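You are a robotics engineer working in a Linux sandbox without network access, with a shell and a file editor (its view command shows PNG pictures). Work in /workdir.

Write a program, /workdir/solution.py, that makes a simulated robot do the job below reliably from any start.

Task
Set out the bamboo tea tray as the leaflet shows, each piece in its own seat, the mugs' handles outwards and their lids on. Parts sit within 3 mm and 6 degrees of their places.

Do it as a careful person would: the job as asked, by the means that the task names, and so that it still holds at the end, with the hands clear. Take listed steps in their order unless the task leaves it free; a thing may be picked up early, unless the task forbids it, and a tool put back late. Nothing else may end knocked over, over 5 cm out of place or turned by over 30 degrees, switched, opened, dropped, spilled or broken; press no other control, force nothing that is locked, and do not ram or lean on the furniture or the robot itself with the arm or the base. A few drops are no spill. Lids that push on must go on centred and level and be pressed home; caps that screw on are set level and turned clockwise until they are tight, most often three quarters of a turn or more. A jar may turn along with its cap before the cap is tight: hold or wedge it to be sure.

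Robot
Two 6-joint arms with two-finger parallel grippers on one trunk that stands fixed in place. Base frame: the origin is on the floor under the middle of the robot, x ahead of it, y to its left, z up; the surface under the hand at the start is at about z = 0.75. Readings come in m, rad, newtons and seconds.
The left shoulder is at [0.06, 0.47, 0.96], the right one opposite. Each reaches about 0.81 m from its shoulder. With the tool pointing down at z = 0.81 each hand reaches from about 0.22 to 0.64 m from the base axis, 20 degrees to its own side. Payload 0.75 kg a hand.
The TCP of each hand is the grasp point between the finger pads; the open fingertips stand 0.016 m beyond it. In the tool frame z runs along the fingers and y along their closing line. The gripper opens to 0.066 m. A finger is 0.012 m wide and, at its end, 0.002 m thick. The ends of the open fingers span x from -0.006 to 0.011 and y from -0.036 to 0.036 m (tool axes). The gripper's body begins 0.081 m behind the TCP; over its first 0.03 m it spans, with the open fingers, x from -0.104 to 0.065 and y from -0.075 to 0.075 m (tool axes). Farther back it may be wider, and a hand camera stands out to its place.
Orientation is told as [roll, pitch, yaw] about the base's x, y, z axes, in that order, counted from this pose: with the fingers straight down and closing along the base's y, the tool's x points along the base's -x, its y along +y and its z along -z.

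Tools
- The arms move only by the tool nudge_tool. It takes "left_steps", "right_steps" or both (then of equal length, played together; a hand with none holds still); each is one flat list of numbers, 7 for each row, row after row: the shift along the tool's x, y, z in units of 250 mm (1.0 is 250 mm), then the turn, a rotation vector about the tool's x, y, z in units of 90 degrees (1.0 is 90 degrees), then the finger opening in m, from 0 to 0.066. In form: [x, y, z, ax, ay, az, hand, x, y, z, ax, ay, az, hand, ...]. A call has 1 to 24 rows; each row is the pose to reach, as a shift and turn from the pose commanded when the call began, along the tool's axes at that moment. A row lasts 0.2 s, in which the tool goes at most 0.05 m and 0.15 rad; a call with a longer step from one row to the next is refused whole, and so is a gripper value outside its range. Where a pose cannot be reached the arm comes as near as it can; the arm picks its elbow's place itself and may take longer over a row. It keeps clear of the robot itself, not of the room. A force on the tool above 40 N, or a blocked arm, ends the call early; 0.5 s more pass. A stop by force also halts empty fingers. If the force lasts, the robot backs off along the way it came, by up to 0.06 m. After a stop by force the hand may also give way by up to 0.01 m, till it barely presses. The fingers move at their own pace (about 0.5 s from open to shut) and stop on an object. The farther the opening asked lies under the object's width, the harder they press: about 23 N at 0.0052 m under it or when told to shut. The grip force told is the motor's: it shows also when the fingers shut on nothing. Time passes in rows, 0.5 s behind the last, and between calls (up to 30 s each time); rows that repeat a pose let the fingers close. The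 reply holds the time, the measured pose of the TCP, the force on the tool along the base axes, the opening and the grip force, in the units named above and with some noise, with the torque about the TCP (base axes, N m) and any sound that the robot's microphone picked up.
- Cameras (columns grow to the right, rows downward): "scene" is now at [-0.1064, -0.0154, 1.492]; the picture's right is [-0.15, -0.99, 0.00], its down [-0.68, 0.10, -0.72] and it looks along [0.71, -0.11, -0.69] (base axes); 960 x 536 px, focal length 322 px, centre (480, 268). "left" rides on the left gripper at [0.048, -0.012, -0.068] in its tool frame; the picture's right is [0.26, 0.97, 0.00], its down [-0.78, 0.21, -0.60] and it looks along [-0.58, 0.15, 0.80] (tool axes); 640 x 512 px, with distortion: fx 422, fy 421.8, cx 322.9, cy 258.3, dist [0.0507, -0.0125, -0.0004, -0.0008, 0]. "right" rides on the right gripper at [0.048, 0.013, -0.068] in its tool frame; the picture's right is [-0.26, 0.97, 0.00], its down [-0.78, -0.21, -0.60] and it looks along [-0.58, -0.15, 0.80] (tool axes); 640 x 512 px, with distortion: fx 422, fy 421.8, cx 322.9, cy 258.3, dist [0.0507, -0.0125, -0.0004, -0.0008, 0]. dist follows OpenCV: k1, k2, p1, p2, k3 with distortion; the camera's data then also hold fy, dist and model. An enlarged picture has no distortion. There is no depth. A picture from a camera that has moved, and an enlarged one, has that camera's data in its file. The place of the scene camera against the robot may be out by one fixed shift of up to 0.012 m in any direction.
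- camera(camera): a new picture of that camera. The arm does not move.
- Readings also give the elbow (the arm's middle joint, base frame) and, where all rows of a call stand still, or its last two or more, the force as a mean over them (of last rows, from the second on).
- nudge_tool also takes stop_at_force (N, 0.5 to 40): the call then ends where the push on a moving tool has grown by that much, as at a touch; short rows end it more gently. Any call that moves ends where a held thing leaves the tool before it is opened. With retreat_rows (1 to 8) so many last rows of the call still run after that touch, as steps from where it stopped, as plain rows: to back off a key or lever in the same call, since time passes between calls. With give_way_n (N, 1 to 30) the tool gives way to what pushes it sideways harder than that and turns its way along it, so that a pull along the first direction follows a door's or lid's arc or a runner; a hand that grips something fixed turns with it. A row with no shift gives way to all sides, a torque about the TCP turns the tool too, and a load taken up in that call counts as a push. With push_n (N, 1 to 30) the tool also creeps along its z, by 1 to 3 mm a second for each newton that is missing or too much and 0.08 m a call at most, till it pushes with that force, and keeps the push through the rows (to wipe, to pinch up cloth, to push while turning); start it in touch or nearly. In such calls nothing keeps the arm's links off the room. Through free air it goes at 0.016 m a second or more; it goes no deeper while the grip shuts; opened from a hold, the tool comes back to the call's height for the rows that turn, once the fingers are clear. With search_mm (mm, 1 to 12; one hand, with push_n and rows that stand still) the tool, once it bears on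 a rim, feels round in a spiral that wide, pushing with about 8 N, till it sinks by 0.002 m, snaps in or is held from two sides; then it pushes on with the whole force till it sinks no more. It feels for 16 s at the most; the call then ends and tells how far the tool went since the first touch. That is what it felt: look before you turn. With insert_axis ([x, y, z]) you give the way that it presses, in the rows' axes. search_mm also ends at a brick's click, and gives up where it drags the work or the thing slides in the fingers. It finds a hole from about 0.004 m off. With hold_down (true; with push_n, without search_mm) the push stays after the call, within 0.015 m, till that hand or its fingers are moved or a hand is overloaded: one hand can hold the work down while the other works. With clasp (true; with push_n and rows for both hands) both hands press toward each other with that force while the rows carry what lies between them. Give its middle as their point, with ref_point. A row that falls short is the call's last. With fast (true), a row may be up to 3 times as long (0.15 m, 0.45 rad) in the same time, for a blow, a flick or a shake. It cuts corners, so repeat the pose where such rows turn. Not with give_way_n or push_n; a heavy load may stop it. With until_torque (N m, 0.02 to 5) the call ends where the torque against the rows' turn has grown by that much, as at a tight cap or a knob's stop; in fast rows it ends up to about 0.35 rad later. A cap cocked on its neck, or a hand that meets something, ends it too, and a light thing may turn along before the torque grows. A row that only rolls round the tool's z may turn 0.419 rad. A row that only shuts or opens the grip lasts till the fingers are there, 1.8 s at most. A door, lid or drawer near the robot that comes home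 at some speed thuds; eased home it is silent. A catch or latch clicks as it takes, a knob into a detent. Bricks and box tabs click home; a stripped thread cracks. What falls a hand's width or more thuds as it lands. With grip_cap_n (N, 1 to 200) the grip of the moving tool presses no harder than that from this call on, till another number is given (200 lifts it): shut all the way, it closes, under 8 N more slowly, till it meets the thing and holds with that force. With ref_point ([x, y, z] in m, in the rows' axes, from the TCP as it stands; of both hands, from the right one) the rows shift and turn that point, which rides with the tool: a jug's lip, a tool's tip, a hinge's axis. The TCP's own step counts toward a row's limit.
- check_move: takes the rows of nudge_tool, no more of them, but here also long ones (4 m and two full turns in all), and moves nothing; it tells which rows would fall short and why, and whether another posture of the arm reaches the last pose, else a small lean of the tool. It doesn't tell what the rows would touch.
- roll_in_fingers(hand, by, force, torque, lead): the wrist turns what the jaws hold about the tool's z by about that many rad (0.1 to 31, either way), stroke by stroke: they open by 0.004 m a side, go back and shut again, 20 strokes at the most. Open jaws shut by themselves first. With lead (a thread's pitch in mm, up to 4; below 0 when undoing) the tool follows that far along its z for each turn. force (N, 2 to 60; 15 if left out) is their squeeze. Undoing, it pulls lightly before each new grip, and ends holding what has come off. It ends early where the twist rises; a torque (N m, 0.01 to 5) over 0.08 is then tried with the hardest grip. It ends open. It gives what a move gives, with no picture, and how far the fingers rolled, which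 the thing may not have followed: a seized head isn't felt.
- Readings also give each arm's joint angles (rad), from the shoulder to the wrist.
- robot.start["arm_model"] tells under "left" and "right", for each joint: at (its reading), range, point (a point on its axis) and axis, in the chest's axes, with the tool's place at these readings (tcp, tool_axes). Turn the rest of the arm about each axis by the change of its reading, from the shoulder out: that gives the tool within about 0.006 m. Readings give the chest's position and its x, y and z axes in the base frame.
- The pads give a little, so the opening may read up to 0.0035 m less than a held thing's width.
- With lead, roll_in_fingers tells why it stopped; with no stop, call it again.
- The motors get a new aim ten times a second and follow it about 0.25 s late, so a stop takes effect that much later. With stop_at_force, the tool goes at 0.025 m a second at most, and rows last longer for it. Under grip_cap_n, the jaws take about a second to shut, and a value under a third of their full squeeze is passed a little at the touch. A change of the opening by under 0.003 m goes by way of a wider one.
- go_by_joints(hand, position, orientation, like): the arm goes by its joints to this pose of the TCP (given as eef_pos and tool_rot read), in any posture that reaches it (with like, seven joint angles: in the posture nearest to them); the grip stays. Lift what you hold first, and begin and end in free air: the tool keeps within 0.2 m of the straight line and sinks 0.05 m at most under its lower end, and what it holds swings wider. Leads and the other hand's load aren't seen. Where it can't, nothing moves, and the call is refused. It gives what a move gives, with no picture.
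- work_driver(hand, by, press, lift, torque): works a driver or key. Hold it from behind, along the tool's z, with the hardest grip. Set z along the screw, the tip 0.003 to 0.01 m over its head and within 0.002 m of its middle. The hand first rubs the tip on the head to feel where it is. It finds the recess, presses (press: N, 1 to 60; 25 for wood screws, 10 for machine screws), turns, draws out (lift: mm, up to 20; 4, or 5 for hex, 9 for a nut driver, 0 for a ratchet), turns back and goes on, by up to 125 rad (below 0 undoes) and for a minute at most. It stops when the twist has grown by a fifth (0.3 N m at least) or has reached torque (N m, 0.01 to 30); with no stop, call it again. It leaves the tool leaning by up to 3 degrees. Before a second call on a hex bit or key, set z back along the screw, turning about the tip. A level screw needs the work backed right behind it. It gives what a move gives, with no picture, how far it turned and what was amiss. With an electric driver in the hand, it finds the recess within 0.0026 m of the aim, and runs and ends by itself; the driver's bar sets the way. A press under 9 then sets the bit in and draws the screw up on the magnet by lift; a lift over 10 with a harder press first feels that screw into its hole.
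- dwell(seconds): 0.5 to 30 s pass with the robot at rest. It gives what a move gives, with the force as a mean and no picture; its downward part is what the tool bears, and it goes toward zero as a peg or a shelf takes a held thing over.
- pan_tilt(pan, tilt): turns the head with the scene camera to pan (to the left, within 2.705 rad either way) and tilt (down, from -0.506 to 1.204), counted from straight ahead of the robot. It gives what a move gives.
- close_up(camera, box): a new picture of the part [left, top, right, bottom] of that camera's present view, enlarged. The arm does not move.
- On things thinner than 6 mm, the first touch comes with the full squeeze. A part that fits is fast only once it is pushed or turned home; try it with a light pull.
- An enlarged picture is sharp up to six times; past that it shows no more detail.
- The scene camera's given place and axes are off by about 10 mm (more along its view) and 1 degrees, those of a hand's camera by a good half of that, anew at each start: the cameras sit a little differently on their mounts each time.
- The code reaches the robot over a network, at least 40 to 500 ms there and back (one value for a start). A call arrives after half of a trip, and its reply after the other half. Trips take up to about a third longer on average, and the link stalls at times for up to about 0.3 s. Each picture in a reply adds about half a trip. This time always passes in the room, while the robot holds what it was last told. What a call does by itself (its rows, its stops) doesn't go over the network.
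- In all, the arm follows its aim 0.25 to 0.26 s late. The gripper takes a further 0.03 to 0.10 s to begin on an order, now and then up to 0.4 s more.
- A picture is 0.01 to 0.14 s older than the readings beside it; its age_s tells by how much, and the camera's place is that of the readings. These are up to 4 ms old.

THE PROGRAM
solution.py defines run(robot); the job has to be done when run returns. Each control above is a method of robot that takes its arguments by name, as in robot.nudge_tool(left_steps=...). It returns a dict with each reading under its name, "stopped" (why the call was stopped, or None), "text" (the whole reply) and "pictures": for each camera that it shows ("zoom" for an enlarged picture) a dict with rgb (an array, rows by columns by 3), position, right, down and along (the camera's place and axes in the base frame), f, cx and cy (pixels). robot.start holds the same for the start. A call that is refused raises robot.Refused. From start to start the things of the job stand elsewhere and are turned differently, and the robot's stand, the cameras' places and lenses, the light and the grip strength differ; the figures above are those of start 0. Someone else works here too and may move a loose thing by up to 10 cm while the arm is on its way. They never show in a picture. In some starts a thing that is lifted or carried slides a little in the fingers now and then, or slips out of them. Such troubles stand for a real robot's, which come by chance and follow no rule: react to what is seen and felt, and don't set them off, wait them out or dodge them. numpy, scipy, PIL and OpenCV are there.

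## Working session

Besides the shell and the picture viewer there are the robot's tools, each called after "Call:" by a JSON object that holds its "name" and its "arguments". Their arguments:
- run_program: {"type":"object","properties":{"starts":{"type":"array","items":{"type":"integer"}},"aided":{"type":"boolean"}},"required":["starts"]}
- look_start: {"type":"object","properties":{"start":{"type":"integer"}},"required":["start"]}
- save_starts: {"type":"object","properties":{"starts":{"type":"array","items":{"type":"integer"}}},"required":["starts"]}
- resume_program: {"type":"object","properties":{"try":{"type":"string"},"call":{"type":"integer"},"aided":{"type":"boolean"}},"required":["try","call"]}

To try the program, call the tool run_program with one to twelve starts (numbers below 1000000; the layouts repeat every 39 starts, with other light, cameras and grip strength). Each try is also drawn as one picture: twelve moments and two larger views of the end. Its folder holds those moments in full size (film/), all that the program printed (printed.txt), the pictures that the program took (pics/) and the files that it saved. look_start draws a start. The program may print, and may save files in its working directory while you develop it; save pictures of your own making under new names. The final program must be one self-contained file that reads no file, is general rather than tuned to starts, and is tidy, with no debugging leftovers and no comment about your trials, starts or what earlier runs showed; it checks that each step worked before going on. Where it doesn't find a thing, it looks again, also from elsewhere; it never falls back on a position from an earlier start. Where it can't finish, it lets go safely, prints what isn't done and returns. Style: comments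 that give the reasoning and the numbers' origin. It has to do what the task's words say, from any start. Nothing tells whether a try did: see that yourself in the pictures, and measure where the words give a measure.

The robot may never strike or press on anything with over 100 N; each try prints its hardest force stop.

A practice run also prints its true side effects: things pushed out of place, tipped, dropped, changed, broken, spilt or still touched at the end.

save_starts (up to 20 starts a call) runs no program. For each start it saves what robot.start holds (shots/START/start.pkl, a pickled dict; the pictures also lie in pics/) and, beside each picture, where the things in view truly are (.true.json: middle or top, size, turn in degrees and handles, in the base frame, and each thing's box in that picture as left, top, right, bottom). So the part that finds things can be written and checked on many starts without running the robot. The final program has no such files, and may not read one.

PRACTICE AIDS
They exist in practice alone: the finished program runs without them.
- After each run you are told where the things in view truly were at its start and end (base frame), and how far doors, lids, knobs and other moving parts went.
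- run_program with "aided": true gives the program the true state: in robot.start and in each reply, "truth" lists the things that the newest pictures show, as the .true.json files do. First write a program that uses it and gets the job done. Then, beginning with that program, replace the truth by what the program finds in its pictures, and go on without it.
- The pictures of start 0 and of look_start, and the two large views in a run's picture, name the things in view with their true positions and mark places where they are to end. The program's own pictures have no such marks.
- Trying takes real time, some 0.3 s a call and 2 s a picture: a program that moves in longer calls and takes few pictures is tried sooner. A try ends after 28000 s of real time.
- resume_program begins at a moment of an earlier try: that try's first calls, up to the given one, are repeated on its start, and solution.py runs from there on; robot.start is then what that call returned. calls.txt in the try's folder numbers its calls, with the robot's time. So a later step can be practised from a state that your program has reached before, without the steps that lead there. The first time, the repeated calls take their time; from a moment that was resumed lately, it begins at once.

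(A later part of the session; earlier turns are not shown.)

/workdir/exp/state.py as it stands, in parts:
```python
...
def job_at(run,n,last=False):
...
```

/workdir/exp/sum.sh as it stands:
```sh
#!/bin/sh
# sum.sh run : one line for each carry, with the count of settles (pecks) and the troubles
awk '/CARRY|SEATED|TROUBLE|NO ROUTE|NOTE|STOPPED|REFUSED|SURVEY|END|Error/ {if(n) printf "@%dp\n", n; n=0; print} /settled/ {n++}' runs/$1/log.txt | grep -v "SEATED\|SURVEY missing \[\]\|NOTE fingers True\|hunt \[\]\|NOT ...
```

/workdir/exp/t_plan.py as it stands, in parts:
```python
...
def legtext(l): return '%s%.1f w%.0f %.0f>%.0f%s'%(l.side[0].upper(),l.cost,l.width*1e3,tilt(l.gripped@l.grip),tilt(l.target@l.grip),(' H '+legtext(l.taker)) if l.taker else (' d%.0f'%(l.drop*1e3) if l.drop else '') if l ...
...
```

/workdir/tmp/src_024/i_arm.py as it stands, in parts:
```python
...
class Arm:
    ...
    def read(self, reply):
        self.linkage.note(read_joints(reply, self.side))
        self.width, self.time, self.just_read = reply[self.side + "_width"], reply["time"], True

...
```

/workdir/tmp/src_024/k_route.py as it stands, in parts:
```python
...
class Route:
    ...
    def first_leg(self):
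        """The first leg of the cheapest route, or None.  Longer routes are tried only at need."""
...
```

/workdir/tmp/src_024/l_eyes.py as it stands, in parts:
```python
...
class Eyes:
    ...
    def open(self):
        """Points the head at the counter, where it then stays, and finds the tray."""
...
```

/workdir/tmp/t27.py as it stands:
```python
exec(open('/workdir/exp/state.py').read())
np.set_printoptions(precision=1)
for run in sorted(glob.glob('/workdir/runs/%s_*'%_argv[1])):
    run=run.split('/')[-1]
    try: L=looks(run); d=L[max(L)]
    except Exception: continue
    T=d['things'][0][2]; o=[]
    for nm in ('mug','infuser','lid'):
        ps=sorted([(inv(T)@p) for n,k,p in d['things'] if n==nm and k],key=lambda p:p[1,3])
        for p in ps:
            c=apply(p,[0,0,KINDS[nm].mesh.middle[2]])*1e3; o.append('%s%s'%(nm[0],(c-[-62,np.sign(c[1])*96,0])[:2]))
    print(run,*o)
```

View /workdir/tmp/a.png

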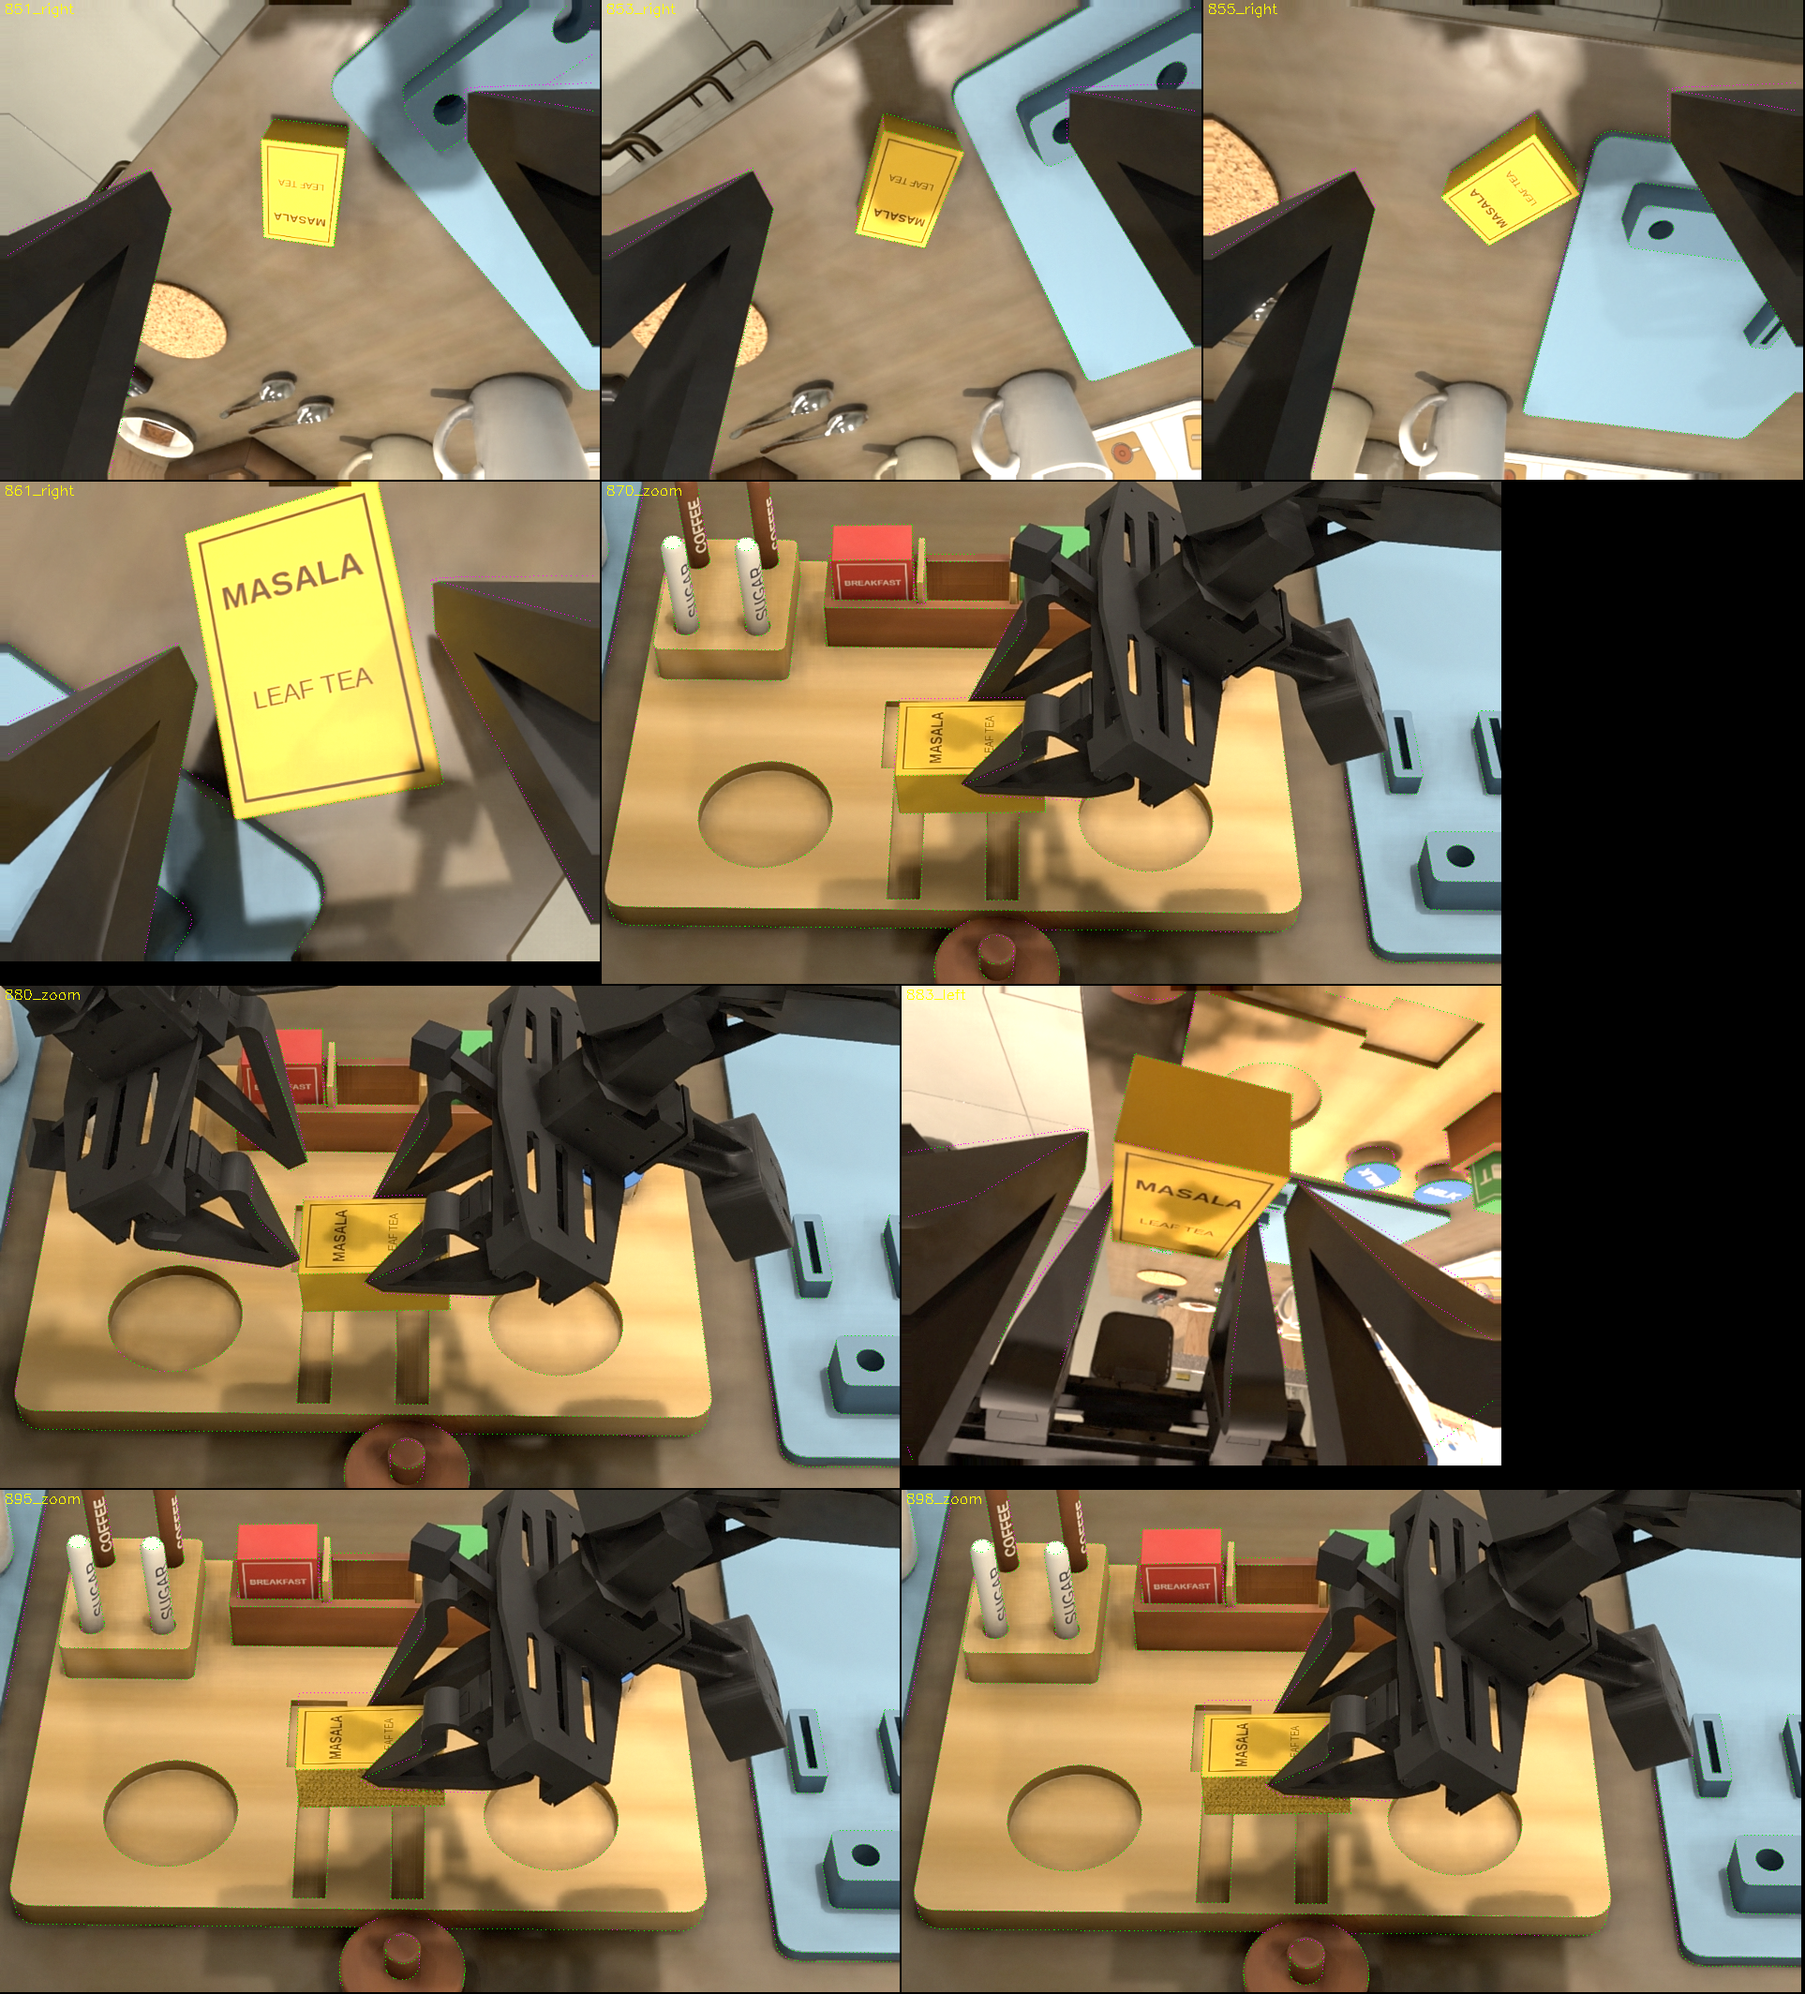

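```bash
cd /workdir && cat > tmp/t40.py <<'E'
exec(open('/workdir/exp/state.py').read())
job=job_at('024_start78',855,True); sc=job.scene
y=[p for p in sc.pieces if p.name=='yellow carton'][0]; seat=[s for s in job.seats if s.kind is y.kind][0]
r,g=[[p for p in sc.pieces if p.name==n+' carton'][0] for n in ('red','green')]
for w in ((),(g,),(r,),(r,g)):
    l=Route(sc,y,seat,job.rng,w).first_leg(); print([p.name for p in w], l and legtext(l))
E
python3 tmp/t40.py; grep -E "STOPPED|TROUBLE" runs/024_start52/log.txt | cut -c1-200; sed -n 180,215p src/m_moves.py
```

```text
[] None
['green carton'] None
['red carton'] None
['red carton', 'green carton'] None
  81.0 c54 STOPPED stopped in row 6 (right hand): the held thing left the tool; the commanded pose is now the measured one
  81.0 c54 TROUBLE in move stopped in row 6 (right hand): the held thing left the tool; the commanded pose is now the measured one
1277.8 c802 STOPPED stopped in row 5 (left hand): the force on the tool passed its limit at 40 N (the readings are from after the stop); the commanded pose is now the measured one
1277.8 c802 TROUBLE in move stopped in row 5 (left hand): the force on the tool passed its limit at 40 N (the readings are from after the stop); the commanded pose is now the measured one
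1279.3 c803 STOPPED stopped in row 5 (left hand): the force on the tool passed its limit at 40 N (the readings are from after the stop); the commanded pose is now the measured one
1279.3 c803 TROUBLE in move stopped in row 5 (left hand): the force on the tool passed its limit at 40 N (the readings are from after the stop); the commanded pose is now the measured one
1280.9 c804 STOPPED stopped in row 6 (left hand): the force on the tool passed its limit at 40 N (the readings are from after the stop); the commanded pose is now the measured one
1280.9 c804 TROUBLE in move stopped in row 6 (left hand): the force on the tool passed its limit at 40 N (the readings are from after the stop); the commanded pose is now the measured one
1282.3 c805 STOPPED stopped in row 5 (left hand): the force on the tool passed its limit at 40 N (the readings are from after the stop); the commanded pose is now the measured one
1282.3 c805 TROUBLE in move stopped in row 5 (left hand): the force on the tool passed its limit at 40 N (the readings are from after the stop); the commanded pose is now the measured one
1285.2 c809 STOPPED stopped in row 5 (left hand): the force on the tool passed its limit at 40 N (the readings are from after the stop); the commanded pose is now the measured one
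1285.2 c809 TROUBLE in move stopped in row 5 (left hand): the force on the tool passed its limit at 40 N (the readings are from after the stop); the commanded pose is now the measured one
1286.8 c810 STOPPED stopped in row 6 (left hand): the force on the tool passed its limit at 40 N (the readings are from after the stop); the commanded pose is now the measured one
1286.8 c810 TROUBLE in move stopped in row 6 (left hand): the force on the tool passed its limit at 40 N (the readings are from after the stop); the commanded pose is now the measured one
1288.6 c811 STOPPED stopped in row 7 (left hand): the force on the tool passed its limit at 40 N (the readings are from after the stop); the commanded pose is now the measured one
1288.6 c811 TROUBLE in move stopped in row 7 (left hand): the force on the tool passed its limit at 40 N (the readings are from after the stop); the commanded pose is now the measured one
1290.1 c812 STOPPED stopped in row 5 (left hand): the force on the tool passed its limit at 40 N (the readings are from after the stop); the commanded pose is now the measured one
1290.1 c812 TROUBLE in move stopped in row 5 (left hand): the force on the tool passed its limit at 40 N (the readings are from after the stop); the commanded pose is now the measured one
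1293.0 c816 STOPPED stopped in row 6 (left hand): the force on the tool passed its limit at 40 N (the readings are from after the stop); the commanded pose is now the measured one
1293.0 c816 TROUBLE in move stopped in row 6 (left hand): the force on the tool passed its limit at 40 N (the readings are from after the stop); the commanded pose is now the measured one
        """Looks from close by at some pieces, and over the whole counter for those not surely found."""
        for piece in wanted:
            self.examine(piece)
        for spot in itertools.product((-0.04, 0.11, -0.18), (0.3, 0.45, 0.15, 0, -0.15, -0.3, -0.45)):
            unsure = [piece for piece in wanted if not piece.known or piece.merit < SURE]
            view = unsure and self.vantage(self.scene.home + [*self.rng.normal(spot, 0.02), 0], self.scene.arms)
            if view:
                self.scene.observe(view)
                leads = [piece for piece in unsure if piece.known]
                for piece in leads:
                    piece.known = False
                self.scene.search([view], unsure, max([0.6] + [piece.merit for piece in leads]))
                for piece in unsure:
                    if piece.known:  # at a picture's edge, a sliver of something else can pass for it
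                        piece.merit = 0.0
                        self.examine(piece)
                    else:
                        piece.known = piece in leads
        for piece in wanted:  # nothing on the counter looks more like it
            piece.merit, piece.known = SURE, piece.known and piece.misses < 2
```

```bash
cd /workdir && for r in 161 85 92 116 41 45 47 49 51 52 54; do echo "=== $r"; W=140 sh exp/sum.sh 024_start$r | grep -v "@[1-4]p$" | grep -v refind_held | grep -v "^$" | head -n 45; done
```

```text
=== 161
c12 SURVEY missing ['divider']
c48 SURVEY missing ['divider']
c48 infuser [397 224 783] L0 w56 0>0 relay [475 332 758] (..1)
c74 tray asked -90 slid 0 [1 -0 0]
c74 lid [413 121 761] L1 w16 0>0 relay [559 345 758] (..1)
c105 tray asked -90 slid 0 [1 0 -0] (..1)
c136 tray asked -89 slid -80 [-78 2 0]
c160 tray asked -9 slid -88 [-86 3 0]
c160 organiser [691 -210 778] R8 w4 30>30 relay [479 30 766]
c184 organiser [480 30 786] L0 w42 30>30 @17p
c455 coffee stick [456 -285 800] R5 w12 50>40 HAND L0 w12 30>20
c463 glance False ['divider'].2
c463 TROUBLE in pick something has been moved
c644 plan NO ROUTE ['divider', 'divider']
c965 red carton [617 -209 790] R4 w43 20>20 relay [483 -25 766]
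c1038 yellow carton [617 -287 790] R4 w43 20>20 relay [427 -32 766]
c1103 green carton [616 -131 790] R5 w43 30>30 relay [454 57 766]
c1213 tray asked 48 slid -48 [-46 -1 0]
c1237 tray asked 8 slid -44 [-41 -3 0]
c1683 votes org+7 cof+4 cof+2 sug+3 sug+2 div+1 div+4 mil+6 mil+6 red+5 yel+7 gre+6 spo+5 spo+6 mug+4 mug+4 inf+0 inf+0 lid+5 lid+3
c1683 END
=== 85
c12 SURVEY missing ['spoon']
c73 tray asked -43 slid -40 [-38 -6 0]
c736 plan NO ROUTE ['spoon']
c1160 votes org+7 cof+5 cof+5 sug+6 sug+5 div+3 div+1 mil+4 mil+6 red+7 yel+7 gre+7 spo+6 spo+5 mug+5 mug+5 inf+0 inf+0 lid+3 lid+5
c1160 END
=== 92
c66 tray asked -40 slid -33 [-33 -4 0]
c266 sugar stick [504 53 810] L0 w12 20>20
c273 rethink in pick 
c367 milk [439 -427 771] tilt 1 R0 w39 1>0
c372 TROUBLE in pick the milk is not where it was
c523 red carton [538 -48 791] tilt 5 R1 w27 40>40
c529 rethink in pick 
c571 plan NO ROUTE ['green carton']
c635 spoon [332 201 763] tilt 8 L3 w6 18>10 relay [378 -10 766]
c649 TROUBLE in move the spoon Lthe Lhand
c657 spoon [373 390 756] tilt 2 L2 w6 2>0 relay [352 -0 766]
c675 spoon [333 207 768] tilt 5 L3 w6 6>10 relay [391 -7 766]
c693 spoon [387 -7 776] tilt 2 R0 w6 2>0
c705 TROUBLE in pick the Rhand missed the spoon
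c839 plan NO ROUTE ['mug']
c846 handle turned 9 True
c846 ends mug 0.13 
c848 ends mug 0.27 
c851 ends mug 0.05 
c851 mug [706 128 788] tilt 49 L12 w63 47>20 HAND R0 w5 50>20
c861 STOPPED stopped in row 9 (Lhand): the held thing Lthe tool; the commanded pose is now the measured one
c861 TROUBLE in move stopped in row 9 (Lhand): the held thing Lthe tool; the commanded pose is now the measured one
c871 plan NO ROUTE ['mug']
c871 clearing infuser.6
c871 infuser [305 -124 782] R0 w56 20>20 relay [623 -166 750] (..1)
c903 clearing None.0
c903 uncovering None
c910 ends mug 0.24 
c912 ends mug 0.22 
c915 ends mug 0.24 
c915 mug [713 112 775] tilt 89 L15 w63 42>60 HAND R0 w5 55>20
c927 STOPPED stopped in row 8 (Lhand): the force on the tool passed its limit at 40 N (the readings are from after the stop); the commanded 
c927 TROUBLE in move stopped in row 8 (Lhand): the force on the tool passed its limit at 40 N (the readings are from after the stop); the co
c928 STOPPED stopped in row 8 (Lhand): the arm was blocked; the commanded pose is now the measured one
c928 TROUBLE in move stopped in row 8 (Lhand): the arm was blocked; the commanded pose is now the measured one
c929 STOPPED stopped in row 9 (Lhand): the arm was blocked; the commanded pose is now the measured one
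c929 TROUBLE in move stopped in row 9 (Lhand): the arm was blocked; the commanded pose is now the measured one
c930 hop L[656 123 911]
c1231 votes org+7 cof+7 cof+7 sug+7 sug+6 div+0 div+2 mil+4 mil+5 red+6 yel+6 gre+4 spo+7 spo+7 mug+4 mug+4 inf+0 inf+0 lid+4 lid+3
c1231 END
=== 116
c563 plan NO ROUTE ['green carton']
c603 handle turned 23 True
c682 spoon [506 357 764] tilt 1 L8 w8 20>20 relay [304 -8 765]
c708 spoon [244 446 763] tilt 1 L3 w5 21>10
c726 rethink in put_down 
c726 new leg L3 w5 10>14 relay [328 150 766]
c1064 votes org+7 cof+3 cof+2 sug+4 sug+2 div+4 div+3 mil+6 mil+5 red+6 yel+6 gre+5 spo+5 spo+5 mug+6 mug+3 inf+0 inf+0 lid+6 lid+4
c1064 END
=== 41
c257 divider [379 -272 794] tilt 7 R0 w4 24>30
c264 rethink in pick 
c398 plan NO ROUTE ['milk']
c628 spoon [548 337 763] tilt 1 L3 w6 10>10 relay [292 41 750]
c649 spoon [290 42 759] tilt 2 R0 w6 2>0 @5p
c744 rethink in put_down 
c744 new leg R3 w6 19>18 relay [406 -86 766]
c815 mug [553 426 792] L3 w5 20>20 relay [266 51 750]
c1111 votes org+7 cof+5 cof+1 sug+4 sug+2 div+2 div+4 mil+5 mil+7 red+5 yel+5 gre+7 spo+5 spo+7 mug+7 mug+3 inf+0 inf+0 lid+7 lid+2
c1111 END
=== 45
c12 SURVEY missing ['spoon']
c47 SURVEY missing ['spoon'] (..1)
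c75 tray asked -40 slid -36 [-37 2 0]
c75 organiser [593 -209 778] R3 w42 20>20 relay [430 14 766]
c341 plan NO ROUTE ['divider', 'divider'] (..1)
c578 red carton [519 -208 790] R2 w27 0>0 relay [382 -35 766]
c648 red carton [527 154 794] tilt 4 L0 w27 14>10
c653 rethink in pick 
c653 yellow carton [519 -286 790] R3 w27 0>0 relay [383 -32 766]
c810 plan NO ROUTE ['spoon'] (..1)
c824 hunt ['spoon']
c848 plan NO ROUTE ['spoon']
c848 clearing mug.0
c848 mug [597 350 800] L0 w5 0>0 relay [381 355 758]
c1199 votes org+7 cof+2 cof+2 sug+3 sug+2 div+3 div+1 mil+5 mil+5 red+6 yel+6 gre+6 spo+5 spo+5 mug+5 mug+4 inf+0 inf+0 lid+5 lid+3
c1199 END
=== 47
c292 plan NO ROUTE ['divider']
c598 spoon [569 340 761] tilt 4 L3 w5 16>20 relay [382 -77 766]
c967 votes org+7 cof+5 cof+6 sug+6 sug+5 div+3 div+3 mil+5 mil+5 red+7 yel+7 gre+6 spo+6 spo+6 mug+4 mug+5 inf+0 inf+0 lid+3 lid+4
c967 END
=== 49
c12 SURVEY missing ['divider']
c46 SURVEY missing ['divider']
c46 organiser [535 -210 778] R2 w42 10>10 relay [356 36 766]
c297 plan NO ROUTE ['divider', 'divider']
c532 red carton [461 -209 790] R2 w27 0>0 relay [339 -30 766]
c597 yellow carton [461 -287 790] tilt 1 R2 w27 1>0 relay [336 -20 766]
c670 handle turned 8 True
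c1067 votes org+7 cof+3 cof+3 sug+4 sug+3 div+1 div+0 mil+5 mil+5 red+5 yel+6 gre+6 spo+6 spo+7 mug+4 mug+4 inf+0 inf+0 lid+3 lid+3
c1067 END
=== 51
c12 SURVEY missing ['divider', 'divider']
c46 SURVEY missing ['divider']
c46 organiser [542 -165 778] R3 w42 10>10 relay [361 52 766]
c219 sugar stick [309 -89 800] L0 w12 20>20
c227 glance False ['lid'].1
c227 TROUBLE in pick something has been moved
c239 SURVEY missing ['divider']
c239 sugar stick [309 -89 800] L0 w12 20>20
c243 glance False ['lid'].1
c243 TROUBLE in pick something has been moved (..1)
c292 plan NO ROUTE ['divider', 'divider'] (..1)
c306 hunt ['divider']
c322 ends divider -0.05 
c324 ends divider -0.01 
c468 milk [389 -182 771] R0 w39 30>30
c473 TROUBLE in pick the milk is not where it was
c570 yellow carton [469 -242 790] R2 w27 10>10 relay [384 1 766]
c593 yellow carton [384 1 797] L0 w27 10>10
c602 glance False ['lid'].1 (..1)
c611 yellow carton [384 1 798] L0 w27 10>10
c615 glance False ['lid'].1 (..1)
c665 yellow carton [521 148 792] tilt 4 L2 w27 20>20
c669 rethink in pick 
c1052 votes org+7 cof+2 cof+3 sug+2 sug+4 div+1 div+2 mil+6 mil+4 red+5 yel+5 gre+6 spo+6 spo+6 mug+5 mug+4 inf+0 inf+0 lid+5 lid+3
c1052 END
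=== 52
c54 STOPPED stopped in row 6 (Rhand): the held thing Lthe tool; the commanded pose is now the measured one
c54 TROUBLE in move stopped in row 6 (Rhand): the held thing Lthe tool; the commanded pose is now the measured one
c62 tray asked -40 slid -1 [-0 -0 0]
c90 tray asked -39 slid -39 [-38 -4 0]
c129 coffee stick [352 -489 800] tilt 1 R0 w12 40>40 @5p
c606 green carton [682 -242 782] R2 w43 30>30 seat drop 22
c632 rethink in put_down 
c632 new leg R2 w41 30>31 relay [349 -244 766]
c719 spoon [570 219 771] tilt 3 L3 w6 10>10 relay [393 -9 766]
c785 mug [694 143 792] L6 w6 40>40 relay [366 35 765]
c802 STOPPED stopped in row 5 (Lhand): the force on the tool passed its limit at 40 N (the readings are from after the stop); the commanded 
c802 TROUBLE in move stopped in row 5 (Lhand): the force on the tool passed its limit at 40 N (the readings are from after the stop); the co
c803 STOPPED stopped in row 5 (Lhand): the force on the tool passed its limit at 40 N (the readings are from after the stop); the commanded 
c803 TROUBLE in move stopped in row 5 (Lhand): the force on the tool passed its limit at 40 N (the readings are from after the stop); the co
c804 STOPPED stopped in row 6 (Lhand): the force on the tool passed its limit at 40 N (the readings are from after the stop); the commanded  (..3)
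c808 mug [677 153 801] tilt 4 L3 w7 35>38 relay [368 32 765]
c809 STOPPED stopped in row 5 (Lhand): the force on the tool passed its limit at 40 N (the readings are from after the stop); the commanded  (..7)
c815 set_down mug
c816 STOPPED stopped in row 6 (Lhand): the force on the tool passed its limit at 40 N (the readings are from after the stop); the commanded  (..1)
c817 hop L[633 127 935]
c824 hop L[632 129 934]
c830 mug [641 172 886] tilt 6 L4 w7 29>35 relay [423 32 766]
c846 mug [580 332 800] L7 w5 10>10 relay [488 280 758]
c1227 votes org+7 cof+5 cof+4 sug+6 sug+6 div+5 div+3 mil+4 mil+5 red+7 yel+7 gre+6 spo+7 spo+7 mug+5 mug+5 inf+0 inf+0 lid+3 lid+5
c1227 END
=== 54
c341 divider [504 -70 785] tilt 6 R0 w4 14>20
c346 rethink in pick 
c346 divider [515 -72 783] tilt 3 R1 w4 23>20
c351 rethink in pick 
c595 spoon [352 273 770] tilt 1 L3 w6 20>20 relay [380 -84 766]
c897 plan NO ROUTE ['lid']
c976 votes org+7 cof+4 cof+4 sug+5 sug+4 div+2 div+4 mil+5 mil+6 red+5 yel+7 gre+6 spo+6 spo+6 mug+5 mug+4 inf+0 inf+0 lid+4 lid+4
c976 END
```

```bash
cd /workdir && sed -i "s/855,True/855,False/" tmp/t40.py && python3 tmp/t40.py; grep -E " c(79[0-9]|80[0-9]|81[0-9]|82[0-9]) " runs/024_start52/log.txt | grep -v " see \|TROUBLE\|found" | cut -c1-190
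```

```text
[] R3.3 w43 20>69 d22
['green carton'] R3.2 w43 30>59 d22
['red carton'] R3.3 w43 20>69 d22
['red carton', 'green carton'] R3.0 w43 30>59 d15
1260.8 c790    move l pace 30.0 miss [-1.7 -0.4 -4.6] dq [-1.7  0.7 10.9  0.  -4.9 -4.4] F [ 6.1 -3.2  0.2] w 16.0
1260.8 c791   glance True [] cpu 0.1
1260.8 c792   refind mug True cpu 0.2
1263.2 c793    move l pace 10.0 miss [ 1.3 -0.1 -0.3] dq [ 1.4  4.3 -5.7 -3.  -2.8  5.2] F [-9.   6.2 -1.3] w 16.0
1263.2 c794  check mug True 0.68  
1265.3 c795    move l pace 10.0 miss [ 0.5  1.3 -0.5] dq [ 1.8 -1.2  4.1  0.2 -2.6 -3.6] F [-5.9  2.6 -1.2] w 16.0
1266.9 c796    move l pace 10.0 miss [-1.1  1.2 -4.5] dq [ 1.6 -1.3 15.  -4.9 -7.8  5.4] F [ 7.7 -5.2  0.3] w 16.0
1269.5 c797    move l pace 3.8 miss [-0.8 -0.  -3.2] dq [ 0.1  1.5  6.7 -3.2 -5.7  3.7] F [-10.9   8.4  -0.9] w 16.0
1271.1 c798    move l pace 10.0 miss [1.1 0.3 1.6] dq [  0.4  -5.3   8.8   4.  -11.5  -7.2] F [ 1.1 -1.  -0.7] w 16.0
1272.7 c799    move l pace 10.0 miss [-1.3 -0.2 -1.9] dq [ 0.3 -3.9 13.4 -7.1 -7.8  5.9] F [ 2.4 -2.6 -0.2] w 16.0
1273.8 c800    fingers l asked 0.0 read 5.9
1276.2 c801    move l pace 5.0 miss [-0.8 -0.3 -0.5] dq [-0.2 -2.4  5.9 -3.1 -1.8  3.6] F [ 1.5 -1.5 -1.9] w 5.9
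1276.2 c801  put_down
1277.8 c802 STOPPED stopped in row 5 (left hand): the force on the tool passed its limit at 40 N (the readings are from after the stop); the commanded pose is now the measured one
1277.8 c802 TEXT stops so far: 1, the hardest at 40 N | stopped in row 5 (left hand): the force on the tool passed its limit at 40 N (the readings are from after the stop); the commanded pos
1277.8 c802 RECOVER
1279.3 c803 STOPPED stopped in row 5 (left hand): the force on the tool passed its limit at 40 N (the readings are from after the stop); the commanded pose is now the measured one
1279.3 c803 TEXT stops so far: 2, the hardest at 40 N | stopped in row 5 (left hand): the force on the tool passed its limit at 40 N (the readings are from after the stop); the commanded pos
1280.9 c804 STOPPED stopped in row 6 (left hand): the force on the tool passed its limit at 40 N (the readings are from after the stop); the commanded pose is now the measured one
1280.9 c804 TEXT stops so far: 3, the hardest at 40 N | stopped in row 6 (left hand): the force on the tool passed its limit at 40 N (the readings are from after the stop); the commanded pos
1282.3 c805 STOPPED stopped in row 5 (left hand): the force on the tool passed its limit at 40 N (the readings are from after the stop); the commanded pose is now the measured one
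1282.3 c805 TEXT stops so far: 4, the hardest at 40 N | stopped in row 5 (left hand): the force on the tool passed its limit at 40 N (the readings are from after the stop); the commanded pos
1282.3 c808 SURVEY missing [] cpu 1
1282.3 c808 plan cpu 0.2 
1282.3 c808  discord [ 0.4 -0.9  0.1  0.5  0.9 -0.1] [-0.7 -0.  -1.1 -0.9  0.3 -1.1]
1282.3 c808 CARRY mug [677.3 153.4 801.3] tilt 4 seat [-62. -96.   8.] left cost 3.5 w7 pad[-27.5  13.9  74.7] lean 35>38 relay [368.7  32.  765.9] cpu 77
1282.3 c808  put_down
1285.2 c809 STOPPED stopped in row 5 (left hand): the force on the tool passed its limit at 40 N (the readings are from after the stop); the commanded pose is now the measured one
1285.2 c809 TEXT stops so far: 5, the hardest at 40 N | stopped in row 5 (left hand): the force on the tool passed its limit at 40 N (the readings are from after the stop); the commanded pos
1285.2 c809 RECOVER
1286.8 c810 STOPPED stopped in row 6 (left hand): the force on the tool passed its limit at 40 N (the readings are from after the stop); the commanded pose is now the measured one
1286.8 c810 TEXT stops so far: 6, the hardest at 40 N | stopped in row 6 (left hand): the force on the tool passed its limit at 40 N (the readings are from after the stop); the commanded pos
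1288.6 c811 STOPPED stopped in row 7 (left hand): the force on the tool passed its limit at 40 N (the readings are from after the stop); the commanded pose is now the measured one
1288.6 c811 TEXT stops so far: 7, the hardest at 40 N | stopped in row 7 (left hand): the force on the tool passed its limit at 40 N (the readings are from after the stop); the commanded pos
1290.1 c812 STOPPED stopped in row 5 (left hand): the force on the tool passed its limit at 40 N (the readings are from after the stop); the commanded pose is now the measured one
1290.1 c812 TEXT stops so far: 8, the hardest at 40 N | stopped in row 5 (left hand): the force on the tool passed its limit at 40 N (the readings are from after the stop); the commanded pos
1290.1 c815 SURVEY missing [] cpu 1
1290.1 c815 NOTE set_down mug
1293.0 c816 STOPPED stopped in row 6 (left hand): the force on the tool passed its limit at 40 N (the readings are from after the stop); the commanded pose is now the measured one
1293.0 c816 TEXT stops so far: 9, the hardest at 40 N | stopped in row 6 (left hand): the force on the tool passed its limit at 40 N (the readings are from after the stop); the commanded pos
1293.0 c816 RECOVER
1295.7 c817 TEXT stops so far: 9, the hardest at 40 N
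1295.7 c817    move l pace 10.0 miss [ -1.5   0.9 -23.9] dq [ -0.   52.4 -35.9   0.7  30.4  -0.5] F [ 3.6 -1.2 -1. ] w 5.7
1295.7 c817 NOTE hop left [633.1 127.7 935.6]
1296.5 c820  check mug True 0.92  inhand [-1.2  1.9 -1.  -0.6  0.  -1. ] 
1296.5 c823 SURVEY missing [] cpu 1
1296.5 c823 RECOVER
1299.3 c824 TEXT stops so far: 9, the hardest at 40 N
1299.3 c824    move l pace 10.0 miss [ 0.4 -0.1 -0.7] dq [ 0.2  0.6  1.8 -0.3 -4.1 -0.5] F [ 8.7 -5.4 -0.6] w 5.7
1299.3 c824 NOTE hop left [632.  129.  934.7]
1300.1 c827  check mug True 0.90  inhand [-0.2  3.7 -1.1 -1.5  0.8 -0.9] 
```

```bash
cd /workdir && python3 tmp/t27.py 024_start41; grep -E "CARRY (infuser|lid|mug)" runs/024_start41/log.txt | cut -c1-200; cat tmp/t28.py
```

```text
1412.1 c815 CARRY mug [553.5 426.6 792.5] tilt 0 seat [-62. -96.   8.] left cost 3.8 w5 pad[ 12.1 -28.6  73.2] lean 20>20 relay [266.9  51.9 750. ] cpu 89
1489.3 c849 CARRY mug [266.8  36.4 793.1] tilt 0 seat [-62. -96.   8.] right cost 0.2 w5 pad[24.3 19.3 73.2] lean 0>0 seat drop 0 cpu 92
1561.3 c893 CARRY mug [548.5 190.6 800.9] tilt 0 seat [-62.  96.   8.] left cost 0.3 w5 pad[-15.9  26.7  73.2] lean 10>10 seat drop 0 cpu 96
1638.2 c937 CARRY infuser [419.8 432.  782.9] tilt 0 seat [ 0.  0. 33.] left cost 1.4 w56 pad[ 0.  -0.8 61.9] lean 40>40 seat drop 0 cpu 101
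1714.1 c983 CARRY infuser [436.3 190.2 790.2] tilt 0 seat [ 0.  0. 33.] left cost 0.0 w56 pad[ 0.   0.  59.7] lean 0>0 seat drop 0 cpu 106
1772.2 c1024 CARRY lid [274.5 372.6 772.8] tilt 0 seat [ 0.  0. 59.] left cost 0.8 w16 pad[ 0.   0.5 18.4] lean 40>40 seat drop 0 cpu 113
1830.3 c1056 CARRY lid [325.2 194.5 772.8] tilt 0 seat [ 0.  0. 59.] left cost 0.0 w16 pad[ 0.   0.  18.2] lean 0>0 seat drop 0 cpu 116
exec(open('/workdir/exp/state.py').read())
np.set_printoptions(precision=1)
run=_argv[1]; L=looks(run)
for k in sorted(L):
    if int(_argv[2])<=k<=int(_argv[3]):
        d=L[k]; T=d['things'][0][2]; o=[]
        for nm in ('mug','infuser'):
            ps=[(inv(T)@p) for n,kk,p in d['things'] if n==nm and kk]
            p=min(ps,key=lambda p:np.linalg.norm(p[:2,3]*1e3-[-62,float(_argv[4])]))
            o.append('%s%s'%(nm[0],p[:3,3]*1e3-[-62,float(_argv[4]),0]))
        print(d['tag'],'tray',T[:3,3]*1e3,*o,*[apply(inv(T)@a[1],PAD)*1e3 for a in d['arms'] if a[0]==_argv[5]])
```

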